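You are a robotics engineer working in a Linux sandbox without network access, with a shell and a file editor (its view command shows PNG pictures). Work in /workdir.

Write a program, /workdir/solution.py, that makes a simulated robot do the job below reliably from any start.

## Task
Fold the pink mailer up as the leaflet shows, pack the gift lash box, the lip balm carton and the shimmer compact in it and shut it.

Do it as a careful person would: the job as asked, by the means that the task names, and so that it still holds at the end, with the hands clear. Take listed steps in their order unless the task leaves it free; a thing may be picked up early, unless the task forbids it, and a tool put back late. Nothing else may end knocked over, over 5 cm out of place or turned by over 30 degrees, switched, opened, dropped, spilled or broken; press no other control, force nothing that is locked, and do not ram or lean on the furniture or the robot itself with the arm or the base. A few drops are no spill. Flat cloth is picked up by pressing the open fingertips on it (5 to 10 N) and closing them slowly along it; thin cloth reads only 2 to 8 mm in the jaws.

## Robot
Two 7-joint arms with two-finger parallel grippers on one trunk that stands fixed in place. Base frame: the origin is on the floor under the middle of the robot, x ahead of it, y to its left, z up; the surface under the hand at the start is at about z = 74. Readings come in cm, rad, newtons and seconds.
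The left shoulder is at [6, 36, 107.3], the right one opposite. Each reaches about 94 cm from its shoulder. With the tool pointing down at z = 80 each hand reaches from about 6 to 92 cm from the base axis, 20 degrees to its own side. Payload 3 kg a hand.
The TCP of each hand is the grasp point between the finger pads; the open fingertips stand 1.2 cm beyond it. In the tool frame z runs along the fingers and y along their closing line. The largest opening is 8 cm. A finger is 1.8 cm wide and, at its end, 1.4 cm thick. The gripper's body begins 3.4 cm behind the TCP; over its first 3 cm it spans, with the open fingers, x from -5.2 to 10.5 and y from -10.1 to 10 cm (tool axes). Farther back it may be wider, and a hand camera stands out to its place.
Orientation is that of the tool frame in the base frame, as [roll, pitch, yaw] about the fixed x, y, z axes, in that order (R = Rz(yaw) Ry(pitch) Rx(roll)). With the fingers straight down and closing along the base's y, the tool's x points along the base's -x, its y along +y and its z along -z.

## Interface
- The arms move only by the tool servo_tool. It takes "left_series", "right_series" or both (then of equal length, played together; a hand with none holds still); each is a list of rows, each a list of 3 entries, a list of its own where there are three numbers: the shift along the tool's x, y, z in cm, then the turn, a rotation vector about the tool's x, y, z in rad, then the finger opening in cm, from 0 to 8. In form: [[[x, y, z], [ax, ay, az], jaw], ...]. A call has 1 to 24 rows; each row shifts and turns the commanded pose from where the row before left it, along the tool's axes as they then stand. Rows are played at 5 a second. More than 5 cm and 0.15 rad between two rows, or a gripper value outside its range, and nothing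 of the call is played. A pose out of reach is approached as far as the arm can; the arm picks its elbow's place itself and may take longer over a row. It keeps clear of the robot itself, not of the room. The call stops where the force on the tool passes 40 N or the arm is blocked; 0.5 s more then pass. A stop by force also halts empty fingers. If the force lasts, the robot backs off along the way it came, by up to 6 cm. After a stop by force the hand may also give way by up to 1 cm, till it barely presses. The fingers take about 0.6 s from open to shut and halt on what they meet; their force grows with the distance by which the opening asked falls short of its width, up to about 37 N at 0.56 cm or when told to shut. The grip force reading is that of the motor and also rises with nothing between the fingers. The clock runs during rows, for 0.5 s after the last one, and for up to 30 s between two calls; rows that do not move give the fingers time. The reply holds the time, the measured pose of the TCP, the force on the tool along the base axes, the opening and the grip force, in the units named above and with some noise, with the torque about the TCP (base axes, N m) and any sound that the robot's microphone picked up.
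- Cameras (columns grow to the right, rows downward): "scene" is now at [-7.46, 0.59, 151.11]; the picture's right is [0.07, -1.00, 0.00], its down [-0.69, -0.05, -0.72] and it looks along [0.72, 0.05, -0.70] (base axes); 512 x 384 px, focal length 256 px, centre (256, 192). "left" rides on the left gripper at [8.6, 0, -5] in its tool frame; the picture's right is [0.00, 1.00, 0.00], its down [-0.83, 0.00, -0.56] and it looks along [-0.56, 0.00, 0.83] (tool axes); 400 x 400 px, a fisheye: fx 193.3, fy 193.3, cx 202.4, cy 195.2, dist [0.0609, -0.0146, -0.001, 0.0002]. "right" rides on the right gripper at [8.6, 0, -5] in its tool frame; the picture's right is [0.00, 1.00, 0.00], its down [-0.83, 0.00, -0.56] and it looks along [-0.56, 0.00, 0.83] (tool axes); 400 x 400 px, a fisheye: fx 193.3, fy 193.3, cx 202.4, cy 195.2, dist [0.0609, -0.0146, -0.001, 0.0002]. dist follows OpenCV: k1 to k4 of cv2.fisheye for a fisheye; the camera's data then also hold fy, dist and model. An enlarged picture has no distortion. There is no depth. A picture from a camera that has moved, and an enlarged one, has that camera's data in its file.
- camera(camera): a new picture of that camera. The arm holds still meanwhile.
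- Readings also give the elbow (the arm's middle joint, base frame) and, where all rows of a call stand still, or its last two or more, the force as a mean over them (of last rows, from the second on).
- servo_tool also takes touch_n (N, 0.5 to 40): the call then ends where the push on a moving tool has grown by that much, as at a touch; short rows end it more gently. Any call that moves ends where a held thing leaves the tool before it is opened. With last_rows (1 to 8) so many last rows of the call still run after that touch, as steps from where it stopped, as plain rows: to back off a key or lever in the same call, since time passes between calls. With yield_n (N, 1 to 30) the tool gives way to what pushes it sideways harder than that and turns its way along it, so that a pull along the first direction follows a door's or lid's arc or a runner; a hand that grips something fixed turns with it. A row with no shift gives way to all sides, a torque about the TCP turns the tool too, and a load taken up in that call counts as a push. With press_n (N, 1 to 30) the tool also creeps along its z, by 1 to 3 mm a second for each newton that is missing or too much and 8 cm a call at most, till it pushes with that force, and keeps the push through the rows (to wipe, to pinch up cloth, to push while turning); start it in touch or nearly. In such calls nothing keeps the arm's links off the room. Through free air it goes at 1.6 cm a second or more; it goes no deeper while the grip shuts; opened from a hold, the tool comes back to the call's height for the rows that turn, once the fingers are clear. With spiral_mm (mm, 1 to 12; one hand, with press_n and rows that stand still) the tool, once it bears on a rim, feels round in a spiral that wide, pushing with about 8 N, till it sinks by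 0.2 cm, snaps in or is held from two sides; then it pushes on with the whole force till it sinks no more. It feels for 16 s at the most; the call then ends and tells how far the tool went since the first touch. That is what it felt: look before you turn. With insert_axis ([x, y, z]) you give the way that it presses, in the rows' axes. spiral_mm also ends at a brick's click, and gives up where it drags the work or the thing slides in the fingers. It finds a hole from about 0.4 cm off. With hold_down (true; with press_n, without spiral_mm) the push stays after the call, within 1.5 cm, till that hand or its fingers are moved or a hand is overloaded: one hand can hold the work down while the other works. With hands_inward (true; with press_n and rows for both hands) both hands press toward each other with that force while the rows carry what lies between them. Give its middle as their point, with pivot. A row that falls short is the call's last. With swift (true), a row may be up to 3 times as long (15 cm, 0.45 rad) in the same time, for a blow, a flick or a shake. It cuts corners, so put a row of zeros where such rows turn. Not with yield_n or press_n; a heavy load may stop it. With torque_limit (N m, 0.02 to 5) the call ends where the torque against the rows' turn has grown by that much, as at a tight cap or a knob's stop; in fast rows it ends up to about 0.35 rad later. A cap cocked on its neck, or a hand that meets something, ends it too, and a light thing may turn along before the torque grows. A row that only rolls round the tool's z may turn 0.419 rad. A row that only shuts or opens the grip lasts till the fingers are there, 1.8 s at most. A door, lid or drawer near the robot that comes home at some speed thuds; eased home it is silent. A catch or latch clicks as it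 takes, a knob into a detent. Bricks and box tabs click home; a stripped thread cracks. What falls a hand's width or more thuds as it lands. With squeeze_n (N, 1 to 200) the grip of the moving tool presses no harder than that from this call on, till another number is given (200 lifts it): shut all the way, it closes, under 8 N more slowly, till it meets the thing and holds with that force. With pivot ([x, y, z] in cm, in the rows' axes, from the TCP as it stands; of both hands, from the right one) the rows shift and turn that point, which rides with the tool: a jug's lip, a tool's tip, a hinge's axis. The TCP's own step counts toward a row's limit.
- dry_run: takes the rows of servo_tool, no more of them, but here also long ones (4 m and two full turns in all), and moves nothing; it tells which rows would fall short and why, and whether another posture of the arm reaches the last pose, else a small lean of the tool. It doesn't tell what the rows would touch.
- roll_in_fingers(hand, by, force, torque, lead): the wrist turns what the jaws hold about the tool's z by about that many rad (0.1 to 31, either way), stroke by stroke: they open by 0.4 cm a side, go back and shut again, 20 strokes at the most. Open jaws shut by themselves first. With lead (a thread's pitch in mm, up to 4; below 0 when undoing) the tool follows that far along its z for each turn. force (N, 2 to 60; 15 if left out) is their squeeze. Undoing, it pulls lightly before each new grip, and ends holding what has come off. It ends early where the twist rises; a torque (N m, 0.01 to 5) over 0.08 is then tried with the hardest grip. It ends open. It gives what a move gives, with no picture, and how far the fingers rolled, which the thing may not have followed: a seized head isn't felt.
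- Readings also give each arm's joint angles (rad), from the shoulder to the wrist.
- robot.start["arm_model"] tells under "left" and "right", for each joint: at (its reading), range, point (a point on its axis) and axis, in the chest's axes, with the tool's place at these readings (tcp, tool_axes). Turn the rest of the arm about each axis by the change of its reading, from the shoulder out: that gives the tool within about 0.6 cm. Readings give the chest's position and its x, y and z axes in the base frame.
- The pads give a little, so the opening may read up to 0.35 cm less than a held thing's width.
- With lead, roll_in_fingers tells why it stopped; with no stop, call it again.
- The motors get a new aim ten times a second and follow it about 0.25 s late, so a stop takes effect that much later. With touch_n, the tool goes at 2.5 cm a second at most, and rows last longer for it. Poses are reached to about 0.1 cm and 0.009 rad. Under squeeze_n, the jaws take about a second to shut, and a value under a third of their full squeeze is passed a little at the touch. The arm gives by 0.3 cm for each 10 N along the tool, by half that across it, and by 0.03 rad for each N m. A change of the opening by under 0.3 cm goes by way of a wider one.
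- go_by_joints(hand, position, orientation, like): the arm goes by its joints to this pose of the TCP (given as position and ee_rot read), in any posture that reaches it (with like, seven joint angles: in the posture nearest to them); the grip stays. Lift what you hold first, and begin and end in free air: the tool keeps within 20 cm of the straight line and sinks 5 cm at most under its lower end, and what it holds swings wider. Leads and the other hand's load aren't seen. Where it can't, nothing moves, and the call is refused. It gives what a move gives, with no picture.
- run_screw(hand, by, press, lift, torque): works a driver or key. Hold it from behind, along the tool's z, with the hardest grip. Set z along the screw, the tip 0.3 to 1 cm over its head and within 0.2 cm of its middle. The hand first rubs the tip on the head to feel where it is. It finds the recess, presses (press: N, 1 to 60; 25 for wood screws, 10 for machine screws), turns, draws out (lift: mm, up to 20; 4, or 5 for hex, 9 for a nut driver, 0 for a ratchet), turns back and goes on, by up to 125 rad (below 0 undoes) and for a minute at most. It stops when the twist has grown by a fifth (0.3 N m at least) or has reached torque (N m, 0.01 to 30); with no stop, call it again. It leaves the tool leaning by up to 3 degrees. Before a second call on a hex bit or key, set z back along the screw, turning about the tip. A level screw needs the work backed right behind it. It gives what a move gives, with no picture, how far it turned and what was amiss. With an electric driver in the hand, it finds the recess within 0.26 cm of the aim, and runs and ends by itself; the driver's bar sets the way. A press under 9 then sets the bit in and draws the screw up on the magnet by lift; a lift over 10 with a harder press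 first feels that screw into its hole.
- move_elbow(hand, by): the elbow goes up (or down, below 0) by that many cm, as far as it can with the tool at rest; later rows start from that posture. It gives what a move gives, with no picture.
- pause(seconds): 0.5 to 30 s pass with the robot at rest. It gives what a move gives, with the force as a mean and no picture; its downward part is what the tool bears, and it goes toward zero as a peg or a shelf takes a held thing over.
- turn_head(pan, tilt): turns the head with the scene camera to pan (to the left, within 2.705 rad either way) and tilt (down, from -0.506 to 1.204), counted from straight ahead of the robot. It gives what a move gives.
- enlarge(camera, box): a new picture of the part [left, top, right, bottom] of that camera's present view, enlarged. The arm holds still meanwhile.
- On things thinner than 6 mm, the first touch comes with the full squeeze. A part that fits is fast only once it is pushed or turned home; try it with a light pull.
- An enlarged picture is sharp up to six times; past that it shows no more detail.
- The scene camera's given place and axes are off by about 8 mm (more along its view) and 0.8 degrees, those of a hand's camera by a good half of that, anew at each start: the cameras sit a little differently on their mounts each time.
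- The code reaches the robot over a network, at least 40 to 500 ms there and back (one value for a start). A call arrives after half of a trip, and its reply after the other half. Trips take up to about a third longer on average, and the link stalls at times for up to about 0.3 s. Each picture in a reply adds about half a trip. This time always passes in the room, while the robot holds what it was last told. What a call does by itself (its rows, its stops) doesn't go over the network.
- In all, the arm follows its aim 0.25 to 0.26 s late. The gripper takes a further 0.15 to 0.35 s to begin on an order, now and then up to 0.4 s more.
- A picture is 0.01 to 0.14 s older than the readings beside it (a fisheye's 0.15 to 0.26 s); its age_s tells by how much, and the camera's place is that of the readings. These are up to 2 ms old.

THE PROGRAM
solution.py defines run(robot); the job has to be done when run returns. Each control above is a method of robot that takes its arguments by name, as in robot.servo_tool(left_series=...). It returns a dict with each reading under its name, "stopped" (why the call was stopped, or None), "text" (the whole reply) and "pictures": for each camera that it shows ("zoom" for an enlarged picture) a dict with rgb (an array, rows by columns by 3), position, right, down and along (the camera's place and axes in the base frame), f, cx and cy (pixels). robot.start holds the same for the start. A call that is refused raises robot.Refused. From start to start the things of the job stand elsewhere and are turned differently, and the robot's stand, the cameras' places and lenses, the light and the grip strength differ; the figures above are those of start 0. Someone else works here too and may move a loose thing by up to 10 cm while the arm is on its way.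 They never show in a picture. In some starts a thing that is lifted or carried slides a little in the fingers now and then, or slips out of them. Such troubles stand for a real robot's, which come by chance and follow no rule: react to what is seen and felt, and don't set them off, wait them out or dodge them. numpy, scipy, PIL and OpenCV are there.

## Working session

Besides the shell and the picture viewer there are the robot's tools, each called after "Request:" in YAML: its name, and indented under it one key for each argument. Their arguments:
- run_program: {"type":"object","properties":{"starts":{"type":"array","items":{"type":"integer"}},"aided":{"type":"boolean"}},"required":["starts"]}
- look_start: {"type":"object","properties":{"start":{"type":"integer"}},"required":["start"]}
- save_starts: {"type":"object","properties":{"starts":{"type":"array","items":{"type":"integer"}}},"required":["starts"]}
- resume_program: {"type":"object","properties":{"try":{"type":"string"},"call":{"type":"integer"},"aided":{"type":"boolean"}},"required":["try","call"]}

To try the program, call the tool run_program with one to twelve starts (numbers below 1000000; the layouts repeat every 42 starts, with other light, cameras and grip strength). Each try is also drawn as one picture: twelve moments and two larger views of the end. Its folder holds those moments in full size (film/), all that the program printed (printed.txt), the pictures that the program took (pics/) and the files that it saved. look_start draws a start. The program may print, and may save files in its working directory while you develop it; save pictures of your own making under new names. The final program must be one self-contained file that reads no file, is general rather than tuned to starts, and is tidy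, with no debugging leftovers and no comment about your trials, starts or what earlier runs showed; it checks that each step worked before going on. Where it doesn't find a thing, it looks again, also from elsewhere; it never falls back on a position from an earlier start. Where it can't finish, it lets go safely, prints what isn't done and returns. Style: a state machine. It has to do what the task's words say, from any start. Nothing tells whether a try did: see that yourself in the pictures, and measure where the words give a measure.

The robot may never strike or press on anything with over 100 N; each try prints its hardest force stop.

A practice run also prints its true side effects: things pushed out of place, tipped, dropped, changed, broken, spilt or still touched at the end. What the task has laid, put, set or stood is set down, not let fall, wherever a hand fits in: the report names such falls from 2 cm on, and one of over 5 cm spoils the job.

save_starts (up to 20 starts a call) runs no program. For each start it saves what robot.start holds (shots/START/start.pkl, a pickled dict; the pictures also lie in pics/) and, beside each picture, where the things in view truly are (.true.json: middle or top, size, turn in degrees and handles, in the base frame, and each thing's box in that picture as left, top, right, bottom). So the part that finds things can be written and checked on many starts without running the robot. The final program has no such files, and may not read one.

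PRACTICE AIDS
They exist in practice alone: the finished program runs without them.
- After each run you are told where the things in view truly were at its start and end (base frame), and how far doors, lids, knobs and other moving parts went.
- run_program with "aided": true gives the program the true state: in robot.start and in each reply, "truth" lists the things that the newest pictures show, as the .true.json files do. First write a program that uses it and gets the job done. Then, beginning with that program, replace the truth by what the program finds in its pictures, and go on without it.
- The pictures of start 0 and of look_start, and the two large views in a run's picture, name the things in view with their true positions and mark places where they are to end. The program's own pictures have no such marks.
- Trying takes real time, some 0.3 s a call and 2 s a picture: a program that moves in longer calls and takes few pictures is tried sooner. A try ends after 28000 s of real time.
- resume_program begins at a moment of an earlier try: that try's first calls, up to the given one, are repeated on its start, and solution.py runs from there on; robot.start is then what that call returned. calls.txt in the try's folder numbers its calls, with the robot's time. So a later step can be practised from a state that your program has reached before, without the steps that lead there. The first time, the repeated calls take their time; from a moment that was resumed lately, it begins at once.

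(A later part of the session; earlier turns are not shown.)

Request:
run_program:
  starts: [44,45,60,62,63,66,67,69,70,71]
  aided: true

```text
start 44: the program ran to its end; ended at 958 s after 451 calls; force stops 0; side effects: none; picture: runs/064_start44/film.png
truly, at the start (base frame, cm): pink mailer middle [54.4, 25.4, 74.1], turned -91.0 degrees; gift lash box middle [56.0, -25.9, 75.4], turned -152.0 degrees; pink mailer inside top [54.8, 25.4, 74.3], turned -91.0 degrees; lip balm carton middle [63.7, -21.8, 75.4], turned -152.0 degrees; shimmer compact middle [71.5, -17.6, 75.4], turned 118.0 degrees; pink mailer front wall middle [44.8, 25.6, 74.1], turned to 0.0 degrees (shut 90.0, open 0.0); gift board middle [63.7, -21.8, 74.3], turned 118.0 degrees; pink mailer back wall middle [63.9, 25.2, 74.1], turned to -0.0 degrees (shut 90.0, open 0.0); pink mailer right outer wall middle [54.1, 11.9, 74.1], turned to 0.0 degrees (shut 90.0, open 0.0); pink mailer right front ear middle [44.7, 12.8, 74.1], turned to -0.0 degrees (shut 90.0, open 0.0); pink mailer left outer wall middle [54.6, 38.9, 74.1], turned to 0.0 degrees (shut 90.0, open 0.0); pink mailer left front ear middle [45.2, 38.5, 74.1], turned to -0.0 degrees (shut 90.0, open 0.0); pink mailer right wall top middle [54.0, 8.4, 74.1], turned to 0.0 degrees (shut 90.0, open 0.0); pink mailer right back ear middle [63.5, 12.4, 74.1], turned to 0.0 degrees (shut 90.0, open 0.0); pink mailer left wall top middle [54.7, 42.4, 74.1], turned to 0.0 degrees (shut 90.0, open 0.0); pink mailer left back ear middle [64.1, 38.1, 74.1], turned to 0.0 degrees (shut 90.0, open 0.0)
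truly, at the end (base frame, cm): pink mailer middle [51.0, 22.0, 74.1], turned -89.0 degrees; pink mailer left wall top middle [50.9, 32.1, 80.5], turned to 88.3 degrees (shut 90.0, open 0.0); pink mailer left front ear middle [47.1, 32.0, 77.4], turned to 89.5 degrees (shut 90.0, open 0.0); pink mailer left outer wall middle [50.8, 32.4, 77.3], turned to 89.6 degrees (shut 90.0, open 0.0); pink mailer left inner wall middle [50.9, 31.7, 77.4], turned to 91.0 degrees (shut 90.0, open 0.0); pink mailer lid middle [51.2, 22.0, 80.2], turned to 92.3 degrees (shut 90.0, open 0.0); pink mailer front wall middle [44.3, 21.9, 77.3], turned to 85.4 degrees (shut 90.0, open 0.0); pink mailer tuck flap middle [44.9, 21.9, 77.2], turned to 87.0 degrees (shut 90.0, open 0.0); pink mailer back wall middle [57.4, 22.1, 77.3], turned to 89.8 degrees (shut 90.0, open 0.0)
truly, parts that move: pink mailer front wall turns from 90 (shut) to 0 (open) degrees: 0 at the start, 0 to 97.7 on the way, 85.4 at the end; pink mailer back wall turns from 90 (shut) to 0 (open) degrees: -0 at the start, -0 to 150.1 on the way, 89.8 at the end; pink mailer right outer wall turns from 90 (shut) to 0 (open) degrees: 0 at the start, -0.1 to 90.4 on the way, 89.6 at the end; pink mailer right front ear turns from 90 (shut) to 0 (open) degrees: -0 at the start, -0 to 157.7 on the way, 89.5 at the end; pink mailer left outer wall turns from 90 (shut) to 0 (open) degrees: 0 at the start, 0 to 90.5 on the way, 89.6 at the end; pink mailer left front ear turns from 90 (shut) to 0 (open) degrees: -0 at the start, -0 to 158.4 on the way, 89.5 at the end; pink mailer right wall top turns from 90 (shut) to 0 (open) degrees: 0 at the start, -0.3 to 88.2 on the way, 85.6 at the end; pink mailer right back ear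 turns from 90 (shut) to 0 (open) degrees: 0 at the start, -36 to 148.9 on the way, 89.6 at the end

start 45: the program ran to its end; ended at 805 s after 417 calls; force stops 0; side effects: none; picture: runs/064_start45/film.png
truly, at the start (base frame, cm): pink mailer middle [53.2, 16.0, 74.1], turned -73.0 degrees; gift lash box middle [63.6, -16.9, 75.4], turned 71.0 degrees; pink mailer inside top [53.5, 16.1, 74.3], turned -73.0 degrees; lip balm carton middle [60.6, -25.2, 75.4], turned 71.0 degrees; shimmer compact middle [57.7, -33.5, 75.4], turned -19.0 degrees; gift board middle [60.6, -25.2, 74.3], turned -19.0 degrees; pink mailer front wall middle [44.0, 13.2, 74.1], turned to 0.0 degrees (shut 90.0, open 0.0); pink mailer left outer wall middle [49.2, 28.9, 74.1], turned to 0.0 degrees (shut 90.0, open 0.0); pink mailer back wall middle [62.3, 18.8, 74.1], turned to -0.0 degrees (shut 90.0, open 0.0); pink mailer left front ear middle [40.4, 25.5, 74.1], turned to -0.0 degrees (shut 90.0, open 0.0); pink mailer left wall top middle [48.2, 32.2, 74.1], turned to 0.0 degrees (shut 90.0, open 0.0); pink mailer left back ear middle [58.4, 31.0, 74.1], turned to 0.0 degrees (shut 90.0, open 0.0); pink mailer right outer wall middle [57.1, 3.1, 74.1], turned to 0.0 degrees (shut 90.0, open 0.0); pink mailer left inner wall middle [47.2, 35.5, 74.1], turned to 0.0 degrees (shut 90.0, open 0.0); pink mailer right front ear middle [47.9, 0.9, 74.1], turned to -0.0 degrees (shut 90.0, open 0.0); pink mailer right inner wall middle [59.1, -3.5, 74.1], turned to 0.0 degrees (shut 90.0, open 0.0)
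truly, at the end (base frame, cm): pink mailer middle [53.0, 21.7, 74.1], turned -91.0 degrees; pink mailer left wall top middle [53.1, 31.8, 80.5], turned to 89.5 degrees (shut 90.0, open 0.0); pink mailer left outer wall middle [53.1, 32.1, 77.3], turned to 89.6 degrees (shut 90.0, open 0.0); pink mailer left inner wall middle [53.1, 31.4, 77.4], turned to 89.9 degrees (shut 90.0, open 0.0); pink mailer front wall middle [46.4, 21.8, 77.3], turned to 86.7 degrees (shut 90.0, open 0.0); pink mailer tuck flap middle [46.9, 21.8, 77.2], turned to 88.6 degrees (shut 90.0, open 0.0); pink mailer lid middle [53.0, 21.7, 80.2], turned to 90.9 degrees (shut 90.0, open 0.0); pink mailer back wall middle [59.3, 21.7, 77.3], turned to 91.2 degrees (shut 90.0, open 0.0); gift board middle [60.6, -25.2, 74.3], turned -19.0 degrees
truly, parts that move: pink mailer front wall turns from 90 (shut) to 0 (open) degrees: 0 at the start, 0 to 100.2 on the way, 86.7 at the end; pink mailer left outer wall turns from 90 (shut) to 0 (open) degrees: 0 at the start, 0 to 90.4 on the way, 89.6 at the end; pink mailer back wall turns from 90 (shut) to 0 (open) degrees: -0 at the start, -0 to 152.2 on the way, 91.2 at the end; pink mailer left front ear turns from 90 (shut) to 0 (open) degrees: -0 at the start, -0 to 157.5 on the way, 89.5 at the end; pink mailer left wall top turns from 90 (shut) to 0 (open) degrees: 0 at the start, 0 to 98.1 on the way, 89.5 at the end; pink mailer left back ear turns from 90 (shut) to 0 (open) degrees: 0 at the start, -44.1 to 147.5 on the way, 89.6 at the end; pink mailer right outer wall turns from 90 (shut) to 0 (open) degrees: 0 at the start, -0.5 to 90.4 on the way, 89.6 at the end; pink mailer left inner wall turns from 90 (shut) to 0 (open) degrees: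 0 at the start, 0 to 109.5 on the way, 89.9 at the end

start 60: the program ran to its end; ended at 886 s after 425 calls; force stops 0; side effects: none; picture: runs/064_start60/film.png
truly, at the start (base frame, cm): pink mailer middle [49.2, 9.3, 74.1], turned -86.0 degrees; gift lash box middle [71.4, -10.6, 75.4], turned 91.0 degrees; pink mailer inside top [49.6, 9.4, 74.3], turned -86.0 degrees; lip balm carton middle [71.6, -19.4, 75.4], turned 91.0 degrees; shimmer compact middle [71.8, -28.2, 75.4], turned 1.0 degrees; pink mailer left outer wall middle [48.2, 22.8, 74.1], turned to 0.0 degrees (shut 90.0, open 0.0); pink mailer left back ear middle [57.7, 22.8, 74.1], turned to 0.0 degrees (shut 90.0, open 0.0); pink mailer back wall middle [58.7, 10.0, 74.1], turned to -0.0 degrees (shut 90.0, open 0.0); pink mailer left wall top middle [48.0, 26.3, 74.1], turned to 0.0 degrees (shut 90.0, open 0.0); gift board middle [71.6, -19.4, 74.3], turned 1.0 degrees; pink mailer left inner wall middle [47.7, 29.7, 74.1], turned to 0.0 degrees (shut 90.0, open 0.0); pink mailer left front ear middle [38.9, 21.5, 74.1], turned to -0.0 degrees (shut 90.0, open 0.0); pink mailer right inner wall middle [50.7, -11.0, 74.1], turned to 0.0 degrees (shut 90.0, open 0.0); pink mailer front wall middle [39.7, 8.6, 74.1], turned to 0.0 degrees (shut 90.0, open 0.0); pink mailer left lid wing middle [67.4, 22.2, 74.1], turned to 0.0 degrees (shut 90.0, open 0.0); pink mailer lid middle [68.1, 10.7, 74.1], turned to -0.0 degrees (shut 90.0, open 0.0)
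truly, at the end (base frame, cm): pink mailer middle [52.2, 15.0, 74.1], turned -91.0 degrees; pink mailer left wall top middle [52.3, 25.0, 80.5], turned to 89.8 degrees (shut 90.0, open 0.0); pink mailer left outer wall middle [52.3, 25.3, 77.3], turned to 89.6 degrees (shut 90.0, open 0.0); pink mailer left inner wall middle [52.3, 24.6, 77.4], turned to 89.5 degrees (shut 90.0, open 0.0)
truly, parts that move: pink mailer left outer wall turns from 90 (shut) to 0 (open) degrees: 0 at the start, 0 to 90.5 on the way, 89.6 at the end; pink mailer left back ear turns from 90 (shut) to 0 (open) degrees: 0 at the start, -48.8 to 145.7 on the way, 89.6 at the end; pink mailer back wall turns from 90 (shut) to 0 (open) degrees: -0 at the start, -0 to 153.5 on the way, 91.2 at the end; pink mailer left wall top turns from 90 (shut) to 0 (open) degrees: 0 at the start, 0 to 98.6 on the way, 89.8 at the end; pink mailer left inner wall turns from 90 (shut) to 0 (open) degrees: 0 at the start, 0 to 106.9 on the way, 89.5 at the end; pink mailer left front ear turns from 90 (shut) to 0 (open) degrees: -0 at the start, -0 to 155.9 on the way, 89.6 at the end; pink mailer right inner wall turns from 90 (shut) to 0 (open) degrees: 0 at the start, 0 to 114.6 on the way, 94.5 at the end; pink mailer front wall turns from 90 (shut) to 0 (open) degrees: 0 at the start, 0 to 97.3 on the way, 88.6 at the end

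start 62: the program ran to its end; ended at 1190 s after 524 calls; force stops 0; side effects: none; picture: runs/064_start62/film.png
truly, at the start (base frame, cm): pink mailer middle [59.4, 1.2, 74.1], turned -4.0 degrees; gift lash box middle [47.2, -21.4, 75.4], turned 91.0 degrees; pink mailer inside top [59.4, 1.6, 74.3], turned -4.0 degrees; lip balm carton middle [47.3, -30.2, 75.4], turned 91.0 degrees; shimmer compact middle [47.5, -39.0, 75.4], turned 1.0 degrees; gift board middle [47.3, -30.2, 74.3], turned 1.0 degrees; pink mailer back wall middle [60.0, 10.7, 74.1], turned to -0.0 degrees (shut 90.0, open 0.0); pink mailer front wall middle [58.7, -8.3, 74.1], turned to 0.0 degrees (shut 90.0, open 0.0); pink mailer left outer wall middle [45.9, 2.1, 74.1], turned to 0.0 degrees (shut 90.0, open 0.0); pink mailer right outer wall middle [72.8, 0.2, 74.1], turned to 0.0 degrees (shut 90.0, open 0.0); pink mailer left back ear middle [47.2, 11.5, 74.1], turned to 0.0 degrees (shut 90.0, open 0.0); pink mailer right back ear middle [72.9, 9.6, 74.1], turned to 0.0 degrees (shut 90.0, open 0.0); pink mailer lid middle [60.7, 20.1, 74.1], turned to 0.0 degrees (shut 90.0, open 0.0); pink mailer left wall top middle [42.4, 2.4, 74.1], turned to 0.0 degrees (shut 90.0, open 0.0); pink mailer right wall top middle [76.3, -0.1, 74.1], turned to 0.0 degrees (shut 90.0, open 0.0); pink mailer left front ear middle [45.8, -7.3, 74.1], turned to -0.0 degrees (shut 90.0, open 0.0)
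truly, at the end (base frame, cm): pink mailer middle [53.5, 19.6, 74.1], turned -89.0 degrees; pink mailer left wall top middle [53.4, 29.6, 80.5], turned to 88.6 degrees (shut 90.0, open 0.0); pink mailer left front ear middle [49.6, 29.6, 77.4], turned to 89.5 degrees (shut 90.0, open 0.0); pink mailer left outer wall middle [53.4, 30.0, 77.3], turned to 89.5 degrees (shut 90.0, open 0.0); gift board middle [47.4, -30.2, 74.3], turned 1.0 degrees; pink mailer left inner wall middle [53.4, 29.3, 77.4], turned to 90.7 degrees (shut 90.0, open 0.0); pink mailer front wall middle [46.9, 19.5, 77.3], turned to 85.8 degrees (shut 90.0, open 0.0); pink mailer tuck flap middle [47.4, 19.5, 77.2], turned to 86.9 degrees (shut 90.0, open 0.0); pink mailer lid middle [53.7, 19.6, 80.2], turned to 92.4 degrees (shut 90.0, open 0.0)
truly, parts that move: pink mailer back wall turns from 90 (shut) to 0 (open) degrees: -0 at the start, -0 to 151.3 on the way, 89.7 at the end; pink mailer front wall turns from 90 (shut) to 0 (open) degrees: 0 at the start, 0 to 99.3 on the way, 85.8 at the end; pink mailer left outer wall turns from 90 (shut) to 0 (open) degrees: 0 at the start, -7.1 to 90.4 on the way, 89.5 at the end; pink mailer right outer wall turns from 90 (shut) to 0 (open) degrees: 0 at the start, -0.7 to 90.4 on the way, 89.5 at the end; pink mailer left back ear turns from 90 (shut) to 0 (open) degrees: 0 at the start, -40.8 to 144.6 on the way, 89.6 at the end; pink mailer right back ear turns from 90 (shut) to 0 (open) degrees: 0 at the start, -40.8 to 149.9 on the way, 89.6 at the end; pink mailer lid turns from 90 (shut) to 0 (open) degrees: 0 at the start, -3.2 to 92.5 on the way, 92.4 at the end; pink mailer left wall top turns from 90 (shut) to 0 (open) degrees: 0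 at the start, 0 to 98.2 on the way, 88.6 at the end

start 63: the program ran to its end; ended at 864 s after 450 calls; force stops 0; side effects: none; picture: runs/064_start63/film.png
truly, at the start (base frame, cm): pink mailer middle [45.1, 13.5, 74.1], turned -39.0 degrees; gift lash box middle [52.5, -23.9, 75.4], turned 81.0 degrees; pink mailer inside top [45.3, 13.8, 74.3], turned -39.0 degrees; lip balm carton middle [51.1, -32.6, 75.4], turned 81.0 degrees; shimmer compact middle [49.7, -41.3, 75.4], turned -9.0 degrees; gift board middle [51.1, -32.6, 74.3], turned -9.0 degrees; pink mailer right outer wall middle [55.5, 4.9, 74.1], turned to 0.0 degrees (shut 90.0, open 0.0); pink mailer right back ear middle [61.0, 12.6, 74.1], turned to 0.0 degrees (shut 90.0, open 0.0); pink mailer back wall middle [51.1, 20.9, 74.1], turned to -0.0 degrees (shut 90.0, open 0.0); pink mailer right wall top middle [58.2, 2.7, 74.1], turned to 0.0 degrees (shut 90.0, open 0.0); pink mailer right inner wall middle [60.9, 0.5, 74.1], turned to 0.0 degrees (shut 90.0, open 0.0); pink mailer right front ear middle [49.0, -2.0, 74.1], turned to -0.0 degrees (shut 90.0, open 0.0); pink mailer right lid wing middle [66.1, 20.9, 74.1], turned to 0.0 degrees (shut 90.0, open 0.0); pink mailer front wall middle [39.0, 6.1, 74.1], turned to 0.0 degrees (shut 90.0, open 0.0); pink mailer lid middle [57.1, 28.1, 74.1], turned to 0.0 degrees (shut 90.0, open 0.0); pink mailer left back ear middle [41.1, 28.9, 74.1], turned to 0.0 degrees (shut 90.0, open 0.0)
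truly, at the end (base frame, cm): pink mailer middle [53.0, 21.8, 74.1], turned -91.0 degrees; pink mailer left wall top middle [53.2, 31.8, 80.5], turned to 88.8 degrees (shut 90.0, open 0.0); pink mailer left outer wall middle [53.3, 32.1, 77.3], turned to 89.6 degrees (shut 90.0, open 0.0); pink mailer left inner wall middle [53.2, 31.4, 77.4], turned to 90.6 degrees (shut 90.0, open 0.0); gift board middle [51.1, -32.6, 74.3], turned -9.0 degrees; pink mailer front wall middle [46.5, 21.9, 77.3], turned to 87.2 degrees (shut 90.0, open 0.0); pink mailer tuck flap middle [46.9, 21.9, 77.2], turned to 88.4 degrees (shut 90.0, open 0.0); pink mailer lid middle [53.1, 21.8, 80.2], turned to 91.2 degrees (shut 90.0, open 0.0); pink mailer back wall middle [59.4, 21.6, 77.3], turned to 90.9 degrees (shut 90.0, open 0.0)
truly, parts that move: pink mailer right outer wall turns from 90 (shut) to 0 (open) degrees: 0 at the start, -0.4 to 90.4 on the way, 89.6 at the end; pink mailer right back ear turns from 90 (shut) to 0 (open) degrees: 0 at the start, -46.6 to 149.4 on the way, 89.6 at the end; pink mailer back wall turns from 90 (shut) to 0 (open) degrees: -0 at the start, -0 to 152.8 on the way, 90.9 at the end; pink mailer right wall top turns from 90 (shut) to 0 (open) degrees: 0 at the start, -0.1 to 88.6 on the way, 85.9 at the end; pink mailer right inner wall turns from 90 (shut) to 0 (open) degrees: 0 at the start, 0 to 118.9 on the way, 93.5 at the end; pink mailer right front ear turns from 90 (shut) to 0 (open) degrees: -0 at the start, -0 to 156.6 on the way, 89.5 at the end; pink mailer right lid wing turns from 90 (shut) to 0 (open) degrees: 0 at the start, 0 to 172 on the way, 94.8 at the end; pink mailer front wall turns from 90 (shut) to 0 (open) degrees: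 0 at the start, 0 to 98.8 on the way, 87.2 at the end

start 66: the program ran to its end; ended at 886 s after 415 calls; force stops 0; side effects: none; picture: runs/064_start66/film.png
truly, at the start (base frame, cm): pink mailer middle [54.6, 9.5, 74.1], turned -55.0 degrees; gift lash box middle [46.5, -20.4, 75.4], turned 98.0 degrees; pink mailer inside top [54.9, 9.8, 74.3], turned -55.0 degrees; lip balm carton middle [47.7, -29.1, 75.4], turned 98.0 degrees; shimmer compact middle [48.9, -37.8, 75.4], turned 8.0 degrees; gift board middle [47.7, -29.1, 74.3], turned 8.0 degrees; pink mailer back wall middle [62.4, 15.1, 74.1], turned to -0.0 degrees (shut 90.0, open 0.0); pink mailer lid middle [70.0, 20.5, 74.1], turned to 0.0 degrees (shut 90.0, open 0.0); pink mailer left lid wing middle [63.4, 30.0, 74.1], turned to 0.0 degrees (shut 90.0, open 0.0); pink mailer left back ear middle [54.8, 25.5, 74.1], turned to 0.0 degrees (shut 90.0, open 0.0); pink mailer right lid wing middle [76.8, 11.2, 74.1], turned to 0.0 degrees (shut 90.0, open 0.0); pink mailer tuck flap middle [77.3, 25.8, 74.1], turned to -0.0 degrees (shut 90.0, open 0.0); pink mailer right back ear middle [69.7, 4.5, 74.1], turned to 0.0 degrees (shut 90.0, open 0.0); pink mailer left outer wall middle [46.7, 20.5, 74.1], turned to 0.0 degrees (shut 90.0, open 0.0); pink mailer right outer wall middle [62.4, -1.5, 74.1], turned to 0.0 degrees (shut 90.0, open 0.0); pink mailer left wall top middle [44.7, 23.4, 74.1], turned to 0.0 degrees (shut 90.0, open 0.0)
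truly, at the end (base frame, cm): pink mailer middle [53.0, 22.1, 74.1], turned -90.0 degrees; pink mailer left wall top middle [53.0, 32.1, 80.5], turned to 88.3 degrees (shut 90.0, open 0.0); pink mailer left outer wall middle [53.0, 32.4, 77.3], turned to 89.6 degrees (shut 90.0, open 0.0); pink mailer left inner wall middle [53.0, 31.7, 77.4], turned to 91.0 degrees (shut 90.0, open 0.0); gift board middle [47.7, -29.1, 74.3], turned 8.0 degrees; pink mailer front wall middle [46.4, 22.1, 77.3], turned to 86.2 degrees (shut 90.0, open 0.0); pink mailer tuck flap middle [46.8, 22.1, 77.2], turned to 88.6 degrees (shut 90.0, open 0.0); pink mailer lid middle [53.0, 22.1, 80.2], turned to 90.9 degrees (shut 90.0, open 0.0); pink mailer back wall middle [59.3, 22.0, 77.3], turned to 91.2 degrees (shut 90.0, open 0.0)
truly, parts that move: pink mailer back wall turns from 90 (shut) to 0 (open) degrees: -0 at the start, -0 to 152.9 on the way, 91.2 at the end; pink mailer lid turns from 90 (shut) to 0 (open) degrees: 0 at the start, -3.3 to 92.5 on the way, 90.9 at the end; pink mailer left lid wing turns from 90 (shut) to 0 (open) degrees: 0 at the start, 0 to 172 on the way, 94.4 at the end; pink mailer left back ear turns from 90 (shut) to 0 (open) degrees: 0 at the start, -46.7 to 145.6 on the way, 89.6 at the end; pink mailer right lid wing turns from 90 (shut) to 0 (open) degrees: 0 at the start, 0 to 172 on the way, 95.2 at the end; pink mailer tuck flap turns from 90 (shut) to 0 (open) degrees: -0 at the start, -0 to 115.4 on the way, 88.6 at the end; pink mailer right back ear turns from 90 (shut) to 0 (open) degrees: 0 at the start, -46.7 to 150.9 on the way, 89.6 at the end; pink mailer left outer wall turns from 90 (shut) to 0 (open) degrees: 0 at the start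, 0 to 90.4 on the way, 89.6 at the end

start 67: the program ran to its end; ended at 894 s after 457 calls; force stops 0; side effects: none; picture: runs/064_start67/film.png
truly, at the start (base frame, cm): pink mailer middle [62.5, 16.3, 74.1], turned 17.0 degrees; gift lash box middle [65.0, -9.6, 75.4], turned 43.0 degrees; pink mailer inside top [62.4, 16.7, 74.3], turned 17.0 degrees; lip balm carton middle [58.6, -15.7, 75.4], turned 43.0 degrees; shimmer compact middle [52.2, -21.7, 75.4], turned -47.0 degrees; gift board middle [58.6, -15.7, 74.3], turned -47.0 degrees; pink mailer left back ear middle [47.5, 21.6, 74.1], turned to 0.0 degrees (shut 90.0, open 0.0); pink mailer left outer wall middle [49.6, 12.4, 74.1], turned to 0.0 degrees (shut 90.0, open 0.0); pink mailer left wall top middle [46.3, 11.3, 74.1], turned to 0.0 degrees (shut 90.0, open 0.0); pink mailer left inner wall middle [43.0, 10.3, 74.1], turned to 0.0 degrees (shut 90.0, open 0.0); pink mailer left lid wing middle [45.9, 31.2, 74.1], turned to 0.0 degrees (shut 90.0, open 0.0); pink mailer back wall middle [59.7, 25.5, 74.1], turned to -0.0 degrees (shut 90.0, open 0.0); pink mailer lid middle [57.0, 34.4, 74.1], turned to 0.0 degrees (shut 90.0, open 0.0); pink mailer left front ear middle [53.0, 3.5, 74.1], turned to -0.0 degrees (shut 90.0, open 0.0); pink mailer front wall middle [65.3, 7.2, 74.1], turned to 0.0 degrees (shut 90.0, open 0.0); pink mailer tuck flap middle [54.3, 43.1, 74.1], turned to -0.0 degrees (shut 90.0, open 0.0)
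truly, at the end (base frame, cm): pink mailer middle [51.1, 17.0, 74.1], turned -89.0 degrees; pink mailer left wall top middle [51.0, 27.0, 80.5], turned to 87.9 degrees (shut 90.0, open 0.0); pink mailer left outer wall middle [51.0, 27.3, 77.3], turned to 89.6 degrees (shut 90.0, open 0.0); pink mailer left inner wall middle [51.0, 26.6, 77.4], turned to 91.5 degrees (shut 90.0, open 0.0); pink mailer lid middle [51.2, 17.0, 80.2], turned to 90.9 degrees (shut 90.0, open 0.0); pink mailer front wall middle [44.6, 16.9, 77.3], turned to 86.7 degrees (shut 90.0, open 0.0); pink mailer tuck flap middle [45.0, 16.9, 77.2], turned to 88.7 degrees (shut 90.0, open 0.0)
truly, parts that move: pink mailer left back ear turns from 90 (shut) to 0 (open) degrees: 0 at the start, -43.6 to 145.7 on the way, 89.6 at the end; pink mailer left outer wall turns from 90 (shut) to 0 (open) degrees: 0 at the start, 0 to 90.4 on the way, 89.6 at the end; pink mailer left wall top turns from 90 (shut) to 0 (open) degrees: 0 at the start, 0 to 98.2 on the way, 87.9 at the end; pink mailer left inner wall turns from 90 (shut) to 0 (open) degrees: 0 at the start, 0 to 109.4 on the way, 91.5 at the end; pink mailer left lid wing turns from 90 (shut) to 0 (open) degrees: 0 at the start, 0 to 172 on the way, 94.4 at the end; pink mailer back wall turns from 90 (shut) to 0 (open) degrees: -0 at the start, -0.1 to 152 on the way, 91.2 at the end; pink mailer lid turns from 90 (shut) to 0 (open) degrees: 0 at the start, -3.3 to 92.5 on the way, 90.9 at the end; pink mailer left front ear turns from 90 (shut) to 0 (open) degrees: -0 at the start, -0 to 158.9 on the way, 89.5 at the end

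start 69: the program ran to its end; ended at 832 s after 427 calls; force stops 0; side effects: none; picture: runs/064_start69/film.png
truly, at the start (base frame, cm): pink mailer middle [55.0, 7.5, 74.1], turned -87.0 degrees; gift lash box middle [57.3, -27.9, 75.4], turned 118.0 degrees; pink mailer inside top [55.4, 7.5, 74.3], turned -87.0 degrees; lip balm carton middle [61.5, -35.7, 75.4], turned 118.0 degrees; shimmer compact middle [65.6, -43.4, 75.4], turned 28.0 degrees; gift board middle [61.5, -35.7, 74.3], turned 28.0 degrees; pink mailer left outer wall middle [54.2, 21.0, 74.1], turned to 0.0 degrees (shut 90.0, open 0.0); pink mailer front wall middle [45.4, 7.0, 74.1], turned to 0.0 degrees (shut 90.0, open 0.0); pink mailer left front ear middle [44.8, 19.8, 74.1], turned to -0.0 degrees (shut 90.0, open 0.0); pink mailer left wall top middle [54.0, 24.5, 74.1], turned to 0.0 degrees (shut 90.0, open 0.0); pink mailer back wall middle [64.5, 8.1, 74.1], turned to -0.0 degrees (shut 90.0, open 0.0); pink mailer left back ear middle [63.6, 20.9, 74.1], turned to 0.0 degrees (shut 90.0, open 0.0); pink mailer left inner wall middle [53.8, 27.9, 74.1], turned to 0.0 degrees (shut 90.0, open 0.0); pink mailer right outer wall middle [55.7, -6.0, 74.1], turned to 0.0 degrees (shut 90.0, open 0.0); pink mailer right front ear middle [46.3, -5.8, 74.1], turned to -0.0 degrees (shut 90.0, open 0.0); pink mailer right back ear middle [65.1, -4.8, 74.1], turned to 0.0 degrees (shut 90.0, open 0.0)
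truly, at the end (base frame, cm): pink mailer left wall top middle [51.6, 32.0, 80.5], turned to 90.3 degrees (shut 90.0, open 0.0); pink mailer left outer wall middle [51.6, 32.3, 77.3], turned to 89.6 degrees (shut 90.0, open 0.0); pink mailer left inner wall middle [51.6, 31.6, 77.3], turned to 89.1 degrees (shut 90.0, open 0.0); pink mailer lid middle [51.6, 22.0, 80.2], turned to 90.9 degrees (shut 90.0, open 0.0); pink mailer front wall middle [45.0, 22.0, 77.3], turned to 86.7 degrees (shut 90.0, open 0.0); pink mailer tuck flap middle [45.4, 22.0, 77.2], turned to 88.7 degrees (shut 90.0, open 0.0); gift board middle [61.5, -35.7, 74.3], turned 28.0 degrees; pink mailer back wall middle [57.9, 21.9, 77.3], turned to 91.2 degrees (shut 90.0, open 0.0)
truly, parts that move: pink mailer left outer wall turns from 90 (shut) to 0 (open) degrees: 0 at the start, 0 to 90.5 on the way, 89.6 at the end; pink mailer front wall turns from 90 (shut) to 0 (open) degrees: 0 at the start, 0 to 96 on the way, 86.7 at the end; pink mailer left front ear turns from 90 (shut) to 0 (open) degrees: -0 at the start, -0 to 154.2 on the way, 89.5 at the end; pink mailer left wall top turns from 90 (shut) to 0 (open) degrees: 0 at the start, 0 to 97 on the way, 90.3 at the end; pink mailer back wall turns from 90 (shut) to 0 (open) degrees: -0 at the start, -0 to 151.7 on the way, 91.2 at the end; pink mailer left back ear turns from 90 (shut) to 0 (open) degrees: 0 at the start, -42.2 to 145.1 on the way, 89.6 at the end; pink mailer left inner wall turns from 90 (shut) to 0 (open) degrees: 0 at the start, 0 to 107.1 on the way, 89.1 at the end; pink mailer right outer wall turns from 90 (shut) to 0 (open) degrees: 0 at the start, -0.6 to 90.4 on the way, 89.6 at the end

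start 70: the program ran to its end; ended at 1098 s after 486 calls; force stops 1, the hardest at 40 N; side effects: none; picture: runs/064_start70/film.png
truly, at the start (base frame, cm): pink mailer middle [50.6, 15.9, 74.1], turned -84.0 degrees; gift lash box middle [37.9, -28.3, 75.4], turned 137.0 degrees; pink mailer inside top [51.0, 15.9, 74.3], turned -84.0 degrees; lip balm carton middle [44.3, -34.3, 75.4], turned 137.0 degrees; shimmer compact middle [50.8, -40.3, 75.4], turned 47.0 degrees; gift board middle [44.3, -34.3, 74.3], turned 47.0 degrees; pink mailer right front ear middle [42.5, 2.1, 74.1], turned to -0.0 degrees (shut 90.0, open 0.0); pink mailer front wall middle [41.1, 14.9, 74.1], turned to 0.0 degrees (shut 90.0, open 0.0); pink mailer right outer wall middle [52.0, 2.5, 74.1], turned to 0.0 degrees (shut 90.0, open 0.0); pink mailer right wall top middle [52.3, -1.0, 74.1], turned to 0.0 degrees (shut 90.0, open 0.0); pink mailer right inner wall middle [52.7, -4.4, 74.1], turned to 0.0 degrees (shut 90.0, open 0.0); pink mailer right back ear middle [61.3, 4.1, 74.1], turned to 0.0 degrees (shut 90.0, open 0.0); pink mailer left front ear middle [39.9, 27.7, 74.1], turned to -0.0 degrees (shut 90.0, open 0.0); pink mailer back wall middle [60.1, 16.9, 74.1], turned to -0.0 degrees (shut 90.0, open 0.0); pink mailer left outer wall middle [49.2, 29.3, 74.1], turned to 0.0 degrees (shut 90.0, open 0.0); pink mailer left wall top middle [48.9, 32.8, 74.1], turned to 0.0 degrees (shut 90.0, open 0.0)
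truly, at the end (base frame, cm): pink mailer middle [51.1, 14.8, 74.1], turned -92.0 degrees; gift board middle [44.3, -34.3, 74.3], turned 47.0 degrees; pink mailer left wall top middle [51.4, 24.8, 80.5], turned to 88.9 degrees (shut 90.0, open 0.0); pink mailer left front ear middle [47.6, 24.9, 77.4], turned to 89.6 degrees (shut 90.0, open 0.0); pink mailer left outer wall middle [51.4, 25.1, 77.3], turned to 89.6 degrees (shut 90.0, open 0.0); pink mailer left inner wall middle [51.4, 24.4, 77.4], turned to 90.4 degrees (shut 90.0, open 0.0); pink mailer front wall middle [44.4, 15.0, 77.3], turned to 84.7 degrees (shut 90.0, open 0.0); pink mailer lid middle [51.1, 14.8, 80.2], turned to 90.8 degrees (shut 90.0, open 0.0); pink mailer tuck flap middle [45.0, 15.0, 77.2], turned to 88.7 degrees (shut 90.0, open 0.0)
truly, parts that move: pink mailer right front ear turns from 90 (shut) to 0 (open) degrees: -0 at the start, -0 to 159.2 on the way, 89.7 at the end; pink mailer front wall turns from 90 (shut) to 0 (open) degrees: 0 at the start, 0 to 97.8 on the way, 84.7 at the end; pink mailer right outer wall turns from 90 (shut) to 0 (open) degrees: 0 at the start, -0.3 to 90.4 on the way, 89.6 at the end; pink mailer right wall top turns from 90 (shut) to 0 (open) degrees: 0 at the start, -0.1 to 87.8 on the way, 85.8 at the end; pink mailer right inner wall turns from 90 (shut) to 0 (open) degrees: 0 at the start, 0 to 111.4 on the way, 93.5 at the end; pink mailer right back ear turns from 90 (shut) to 0 (open) degrees: 0 at the start, -49.8 to 144.3 on the way, 89.6 at the end; pink mailer left front ear turns from 90 (shut) to 0 (open) degrees: -0 at the start, -0 to 161.8 on the way, 89.6 at the end; pink mailer back wall turns from 90 (shut) to 0 (open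) degrees: -0 at the start, -0 to 153.7 on the way, 91.2 at the end

start 71: the program ran to its end; ended at 845 s after 435 calls; force stops 0; side effects: none; picture: runs/064_start71/film.png
truly, at the start (base frame, cm): pink mailer middle [43.3, 26.2, 74.1], turned -84.0 degrees; gift lash box middle [36.5, -24.2, 75.4], turned 165.0 degrees; pink mailer inside top [43.7, 26.3, 74.3], turned -84.0 degrees; lip balm carton middle [45.0, -26.4, 75.4], turned 165.0 degrees; shimmer compact middle [53.5, -28.7, 75.4], turned 75.0 degrees; gift board middle [45.0, -26.4, 74.3], turned 75.0 degrees; pink mailer back wall middle [52.9, 27.3, 74.1], turned to -0.0 degrees (shut 90.0, open 0.0); pink mailer lid middle [62.2, 28.3, 74.1], turned to 0.0 degrees (shut 90.0, open 0.0); pink mailer right back ear middle [54.1, 14.5, 74.1], turned to 0.0 degrees (shut 90.0, open 0.0); pink mailer right lid wing middle [63.6, 16.9, 74.1], turned to 0.0 degrees (shut 90.0, open 0.0); pink mailer left back ear middle [51.3, 40.0, 74.1], turned to 0.0 degrees (shut 90.0, open 0.0); pink mailer left lid wing middle [61.0, 39.8, 74.1], turned to 0.0 degrees (shut 90.0, open 0.0); pink mailer right outer wall middle [44.8, 12.8, 74.1], turned to 0.0 degrees (shut 90.0, open 0.0); pink mailer tuck flap middle [71.1, 29.3, 74.1], turned to -0.0 degrees (shut 90.0, open 0.0); pink mailer left outer wall middle [41.8, 39.6, 74.1], turned to 0.0 degrees (shut 90.0, open 0.0); pink mailer right wall top middle [45.2, 9.3, 74.1], turned to 0.0 degrees (shut 90.0, open 0.0)
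truly, at the end (base frame, cm): pink mailer middle [50.6, 21.9, 74.1], turned -92.0 degrees; pink mailer left wall top middle [51.0, 31.9, 80.4], turned to 90.5 degrees (shut 90.0, open 0.0); pink mailer left outer wall middle [51.0, 32.2, 77.3], turned to 89.6 degrees (shut 90.0, open 0.0); pink mailer left inner wall middle [51.0, 31.5, 77.3], turned to 88.9 degrees (shut 90.0, open 0.0); gift board middle [45.0, -26.4, 74.3], turned 75.0 degrees; pink mailer lid middle [50.7, 21.9, 80.2], turned to 92.0 degrees (shut 90.0, open 0.0); pink mailer front wall middle [44.0, 22.1, 77.3], turned to 86.7 degrees (shut 90.0, open 0.0); pink mailer tuck flap middle [44.5, 22.1, 77.2], turned to 87.4 degrees (shut 90.0, open 0.0); pink mailer back wall middle [57.0, 21.6, 77.3], turned to 90.1 degrees (shut 90.0, open 0.0)
truly, parts that move: pink mailer back wall turns from 90 (shut) to 0 (open) degrees: -0 at the start, -0 to 153.1 on the way, 90.1 at the end; pink mailer lid turns from 90 (shut) to 0 (open) degrees: 0 at the start, -2.5 to 92 on the way, 92 at the end; pink mailer right back ear turns from 90 (shut) to 0 (open) degrees: 0 at the start, -47.4 to 148.5 on the way, 89.6 at the end; pink mailer right lid wing turns from 90 (shut) to 0 (open) degrees: 0 at the start, 0 to 172 on the way, 91.4 at the end; pink mailer left back ear turns from 90 (shut) to 0 (open) degrees: 0 at the start, -47.4 to 146.1 on the way, 89.6 at the end; pink mailer left lid wing turns from 90 (shut) to 0 (open) degrees: 0 at the start, 0 to 172 on the way, 94.5 at the end; pink mailer right outer wall turns from 90 (shut) to 0 (open) degrees: 0 at the start, -0.4 to 90.4 on the way, 89.6 at the end; pink mailer tuck flap turns from 90 (shut) to 0 (open) degrees: -0 at the start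, -0 to 112.2 on the way, 87.4 at the end
```

```bash
cd /workdir; for f in runs/064_*/printed.txt; do echo "--- $f"; grep -E "Could not|TROUBLE|text:|lies|packed|Not done|HALT|Error|40 N" $f | cut -c1-170; done
```

```text
--- runs/064_start44/printed.txt
   lies [-5.32  0.51  1.1 ] -90.0
   lies [5.4 0.1 1.1] -90.0
   lies [-0.18  0.01  1.1 ] 102.0
The mailer is packed and shut.
--- runs/064_start45/printed.txt
   lies [-5.18 -0.1   1.1 ] 90.0
   lies [5.34 0.03 1.1 ] 90.0
   lies [-0.08  0.21  1.1 ] -23.0
The mailer is packed and shut.
--- runs/064_start60/printed.txt
   lies [-5.22 -0.05  1.1 ] 91.0
   lies [ 5.28 -0.22  1.1 ] 90.0
   lies [-0.1   0.13  1.1 ] -6.0
The mailer is packed and shut.
--- runs/064_start62/printed.txt
Could not fold in the left ears: the left ears do not stay in.
   lies [-4.89 -0.17  1.1 ] 91.0
   lies [ 5.4  -0.26  1.1 ] 92.0
   text: left joints allow a turn about the tool's z of: [2.967, -2.793]
Could not pack the shimmer compact: row 1 steps farther than a row can; nothing moved.
   lies [-0.13 -0.45  1.1 ] -4.0
The mailer is packed and shut.
--- runs/064_start63/printed.txt
Could not pack the gift lash box: stopped in row 5 (right hand): the force on the tool changed by as much as was asked; the commanded pose now lies on the row's line, as 
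   lies [-5.24 -0.09  1.1 ] 89.0
   lies [5.21 0.1  1.1 ] 89.0
   lies [-0.03  0.05  1.1 ] -3.0
The mailer is packed and shut.
--- runs/064_start66/printed.txt
   lies [-5.54 -0.13  1.1 ] 90.0
   lies [ 5.12 -0.    1.1 ] 89.0
   lies [0.01 0.1  1.1 ] 10.0
The mailer is packed and shut.
--- runs/064_start67/printed.txt
   lies [-5.19 -0.08  1.1 ] 89.0
   lies [ 5.22 -0.05  1.1 ] 90.0
   lies [-0.03 -0.06  1.1 ] -64.0
The mailer is packed and shut.
--- runs/064_start69/printed.txt
   lies [-5.15 -0.14  1.1 ] 90.0
   lies [ 5.25 -0.18  1.1 ] 90.0
   lies [-0.05 -0.01  1.1 ] 35.0
The mailer is packed and shut.
--- runs/064_start70/printed.txt
  #91 STOP stopped in row 3 (right hand): the force on the tool passed its limit at 40 N (the readings are from after the
Could not fold up the back wall: stopped in row 3 (right hand): the force on the tool passed its limit at 40 N (the readings are from after the stop); the commanded pose 
   lies [-5.17 -0.02  1.1 ] 87.0
   lies [ 5.34 -0.06  1.1 ] 87.0
   lies [-0.   -0.11  1.1 ] 45.0
The mailer is packed and shut.
--- runs/064_start71/printed.txt
   lies [-5.28 -0.08  1.1 ] 89.0
   lies [ 5.24 -0.12  1.1 ] 89.0
   lies [-0.03 -0.04  1.1 ] 65.0
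The mailer is packed and shut.
```

```bash
cd /workdir && grep -B22 -A3 "Could not fold in the left" runs/064_start62/printed.txt | cut -c1-190; echo ......; grep -B10 -A8 "Could not pack the shimmer" runs/064_start62/printed.txt | cut -c1-230; echo ......; grep -B8 -A3 "Could not pack" runs/064_start63/printed.txt | cut -c1-190; echo ......; grep -B14 -A24 "Could not fold up the back" runs/064_start70/printed.txt | cut -c1-190; echo .....; grep "^L" runs/064_start60/printed.txt | tail -2
```

```text
. #113 withdraw:1192 l e[-0.05  0.13  0.07] 0d F[0. 0. 1.] w7.95/0
L5 #116 t276 fold_back a0.83 2s (44.8,23.6,-82.5) err[-0.    0.03 -0.1 ] lbe=-20 |ba~90 rbe~-19
== fold_ears [-1] #116 t276
. #118 withdraw:1192 r e[0.05 0.06 0.01] 0d F[ 0. -0.  1.] w7.95/0
. #119 take_front:1207 r e[-0.2   0.08 -0.2 ] 0d F[-0. -0.  1.] w5.97/0
. #120 take_front:1208 r e[-0.02  0.04 -0.11] 0d F[0. 1. 0.] w5.97/0
. #121 take_front:1209 r e[0.02 0.03 0.09] 0d F[-0. -2.  5.] w0.28/25
. #122 stand_front:1222 r e[ 0.01 -0.02  0.13] 0d F[-0. -0.  5.] w0.28/25
. #123 step_aside:1196 l e[-0.2   0.04  0.02] 0d F[ 1. -0.  0.] w7.95/0
. #124 carry:1244 r e[0.07 0.09 0.11] 0d F[-1. -0.  3.] w0.28/25
. #125 withdraw:1192 l e[ 0.06 -0.15  0.12] 0d F[ 1. -0.  0.] w7.95/0
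L6 #129 t302 present a0.73 1s (52.1,22.1,-90.0) err[ 0.02 -0.01  0.18] fr=87 ba=85 LID=1 |
. #130 withdraw:1192 l e[0.01 0.04 0.03] 0d F[ 0. -0.  0.] w7.95/0
L7 #134 t310 look_at_ears a0.73 2s (52.1,22.1,-90.0) err[ 0.01 -0.03  0.14] fr=87 ba=85 LID=1 lfe=-0 |lbe~-20
. #136 fold_ears:1461 l e[-0.04 -0.01  0.02] 0d F[0. 0. 0.] w7.96/0
. #139 fold_ears:1463 l e[ 0.04  0.34 -0.14] 0d F[-0. -0.  0.] w7.95/0
. #141 fold_ears:1467 l e[-0.04  0.07  0.15] 0d F[ 4. 10.  3.] w0.01/13
. #143 fold_ears:1470 l e[ 0.06 -0.2   0.15] 0d F[-0. -1. -0.] w0.01/13
. #146 fold_ears:1474 l e[ 0.   -0.29  0.17] 0d F[-2.  1.  0.] w8.00/0
. #149 fold_ears:1477 l e[-0.05 -0.27  0.21] 0d F[0. 0. 0.] w8.01/0
. #151 withdraw:1192 l e[-0.12 -0.36  0.19] 0d F[-1. -0. -0.] w8.01/0
L8 #155 t370 look_at_ears a0.70 1s (52.0,19.9,-89.7) err[ 0.    0.18 -0.04] fr=87 lfe=89 ba=76 LID=0 lbe=64 |
Could not fold in the left ears: the left ears do not stay in.
== recover [] #155 t370
. #156 free_hands:1272 l e[-0.03 -0.   -0.06] 0d F[-0. -0. -1.] w8.01/0
. #157 free_hands:1274 l e[-0.06 -0.   -0.12] 0d F[-0. -1. -1.] w8.01/0
......
. #372 hover_over:1612 r e[ 0.2  -0.22  0.07] 0d F[-1. -1. -0.] w7.40/0
. #375 pick_up:1634 r e[ 0.28 -0.26  0.14] 0d F[-1. -0. -0.] w7.40/0
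. #376 pick_up:1635 r e[-0.1  -0.02  0.01] 0d F[ 0. -0. -1.] w7.40/0
. #377 pick_up:1636 r e[-0.09 -0.01  0.83] 0d F[-1. -0.  1.] w7.40/0
. #378 pick_up:1637 r e[-0.08 -0.02 -0.04] 0d F[ 0.  1. -1.] w7.40/0
. #379 pick_up:1638 r e[-0.08 -0.02 -0.05] 0d F[-1.  0. -0.] w4.83/20
  #380 STOP stopped in row 11 (right hand): the held thing left the tool; the commanded pose is now the measured one
. #381 play:739 l e[ 0.05 -0.19  0.12] 0d F[-0. -0. -0.] w8.01/0
   text: left joints allow a turn about the tool's z of: [2.967, -2.793]
! #382 put_in:1648 r e[ -1.93 -10.71   0.11] 2d F[-0. -0.  0.] w0.11/0 q[ 0.3  0.4  0.   2.4 -0.   0.3  0.4]
Could not pack the shimmer compact: row 1 steps farther than a row can; nothing moved.
== recover [] #382 t874
. #383 free_hands:1272 r e[ 0.05 -0.16  0.  ] 0d F[ 0. -0.  0.] w3.01/0
. #385 free_hands:1274 r e[ 0.24 -0.2  -0.3 ] 0d F[0. 0. 0.] w3.01/0
. #386 step_aside:1196 r e[-0.22  0.06  0.09] 0d F[ 0.  1. -1.] w8.00/0
. #388 free_hands:1272 l e[ 0.05 -0.21  0.17] 0d F[ 0. -0.  1.] w8.01/0
. #389 free_hands:1274 l e[-0.   -0.32 -0.04] 0d F[ 0. -0. -0.] w8.01/0
. #390 step_aside:1196 l e[ 0.08 -0.07  0.19] 0d F[ 1.  0. -0.] w8.01/0
. #393 withdraw:1192 r e[-0.13 -0.35  0.23] 0d F[-1.  0. -0.] w8.00/0
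......
. #246 withdraw:1192 r e[-0.05  0.01 -0.04] 0d F[-0.  0. -0.] w8.00/0
. #247 pack:1579 l e[0.01 0.02 0.14] 0d F[ 0. -0.  1.] w8.03/0
. #248 step_aside:1196 r e[-0.17  0.1  -0.09] 0d F[ 1.  0. -0.] w8.00/0
L15 #252 t521 pack a0.80 1s (52.4,21.8,-90.5) err[-0.04  0.02  0.08] LID=0 fr=87 ba=86 |
. #255 pick_up:1623 r e[-0.02 -0.01 -0.11] 0d F[-0. -0.  0.] w6.86/0
. #256 hover_over:1612 r e[ 0.    0.03 -0.08] 0d F[ 0. -1. -0.] w6.86/0
. #258 pick_up:1634 r e[ 0.1  -0.05 -0.08] 0d F[1. 0. 1.] w6.86/0
. #259 pick_up:1635 r e[0.05 0.03 1.  ] 0d F[-1. -0.  3.] w6.87/0
Could not pack the gift lash box: stopped in row 5 (right hand): the force on the tool changed by as much as was asked; the commanded pose now lies on the row's line, as far along as the too
== recover [] #259 t529
. #260 free_hands:1272 r e[ 0.01 -0.01 -0.02] 0d F[ 1.  0. -0.] w7.85/0
. #261 free_hands:1274 r e[ 0.02  0.04 -0.02] 0d F[-0. -0. -0.] w7.85/0
......
. #80 start_back:1432 r e[ 0.11 -0.01 -0.07] 0d F[ 0. -0. -1.] w0.29/20
. #81 start_back:1433 l e[-0.02  0.07 -0.05] 0d F[-0.  1. -0.] w0.01/16
. #82 start_back:1435 l e[0.04 0.02 0.05] 0d F[ 0.  1. -1.] w0.01/16
. #82 start_back:1435 r e[-0.04  0.1   0.15] 0d F[-2. -1.  5.] w0.31/20
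. #83 start_back:1438 r e[-0.01  0.02 -0.02] 0d F[-1.  0. -0.] w6.03/0
. #84 start_back:1440 r e[ 0.05  0.   -0.04] 0d F[ 0.  0. -0.] w7.99/0
. #85 rest_on:764 r e[ 0.07 -0.1   0.03] 0d F[ 1.  1. -0.] w7.99/0
. #86 rest_on:765 r e[ 0.25 -0.01  0.31] 0d F[ 1. -1.  5.] w7.99/0
. #87 bear:758 r e[0.3  0.08 0.43] 0d F[3. 1. 7.] w7.98/0
. #88 bear:758 r e[0.32 0.1  0.41] 0d F[1. 1. 8.] w7.98/0
. #89 bear:758 r e[0.34 0.17 0.57] 0d F[ 3.  0. 10.] w7.98/0
. #90 bear:758 r e[0.31 0.22 0.77] 0d F[ 3.  2. 14.] w7.98/0
  #91 STOP stopped in row 3 (right hand): the force on the tool passed its limit at 40 N (the readings are from after the
! #91 start_back:1442 l e[0.06 0.07 0.54] 0d F[-0. -1. -2.] w0.01/15 q[-0.5  1.   0.1  1.5  1.1  1.6  0.6]
Could not fold up the back wall: stopped in row 3 (right hand): the force on the tool passed its limit at 40 N (the readings are from after the stop); the commanded pose is now the measured 
== recover [] #91 t187
. #92 free_hands:1272 r e[ 0.03 -0.05 -0.18] 0d F[-1. -1.  1.] w8.01/0
. #93 free_hands:1274 r e[ 0.16 -0.05 -0.24] 0d F[-0. -2. -0.] w8.01/0
. #94 step_aside:1196 r e[-0.25 -0.04 -0.08] 0d F[-1. -1.  0.] w8.01/0
. #96 free_hands:1272 l e[ 0.01  0.01 -0.11] 0d F[-0.  0. -0.] w2.99/0
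. #97 free_hands:1274 l e[ 0.1   0.08 -0.12] 0d F[ 0. -0. -1.] w2.99/0
. #98 step_aside:1196 l e[-0.02  0.01 -0.08] 0d F[-0. -1. -1.] w7.98/0
. #100 withdraw:1192 r e[ 0.18  0.04 -0.03] 0d F[-0. -1.  0.] w8.01/0
. #102 withdraw:1192 l e[0.05 0.1  0.03] 0d F[ 0.  0. -1.] w7.98/0
L4 #105 t224 recover a0.68 2s (37.0,25.2,-43.2) err[ 0.08  0.01 -0.05] fr=52(67) LID=-0 ba=6(0) |
== fold_back [] #105 t224
. #107 withdraw:1192 r e[ 0.01 -0.07 -0.02] 0d F[-0.  0. -0.] w8.01/0
. #108 take_front:1207 r e[-0.11  0.07 -0.  ] 0d F[-0.  0. -1.] w6.02/0
. #109 take_front:1208 r e[-0.03 -0.   -0.11] 0d F[0. 0. 1.] w6.02/0
. #110 take_front:1209 r e[-0.02 -0.   -0.07] 0d F[-0.  1. -0.] w0.27/19
. #111 step_aside:1196 l e[ 0.07  0.   -0.24] 0d F[ 0. -0. -0.] w7.98/0
. #112 carry:1244 r e[ 0.11 -0.03  0.06] 0d F[ 1. -0.  0.] w0.27/21
. #113 withdraw:1192 l e[-0.02 -0.01 -0.11] 0d F[-1. -0.  0.] w7.98/0
. #114 stand_front:1222 r e[0.14 0.04 0.04] 0d F[-0.  0.  0.] w0.27/20
. #115 let_go:1231 r e[0.11 0.01 0.01] 0d F[0. 0. 0.] w5.99/0
. #116 let_go:1233 r e[ 0.13  0.16 -0.07] 0d F[ 0. -1.  0.] w5.99/0
. #117 withdraw:1192 r e[-0.07  0.03  0.03] 0d F[ 0.  0. -0.] w8.01/0
L5 #121 t260 square_up a0.70 1s (46.4,24.1,-90.3) err[0.05 0.12 0.12] fr=50(57) |
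. #122 withdraw:1192 r e[ 0.08 -0.09  0.01] 0d F[-0.  0. -1.] w8.01/0
.....
L26 #397 t811 shut a0.68 1s (52.1,15.0,-90.3) err[-0.    0.03 -0.05]  |
L27 #417 t869 shut a0.80 3s (52.2,15.0,-90.6) err[-0.01  0.12  0.1 ]  |LID~93 tu~89
```

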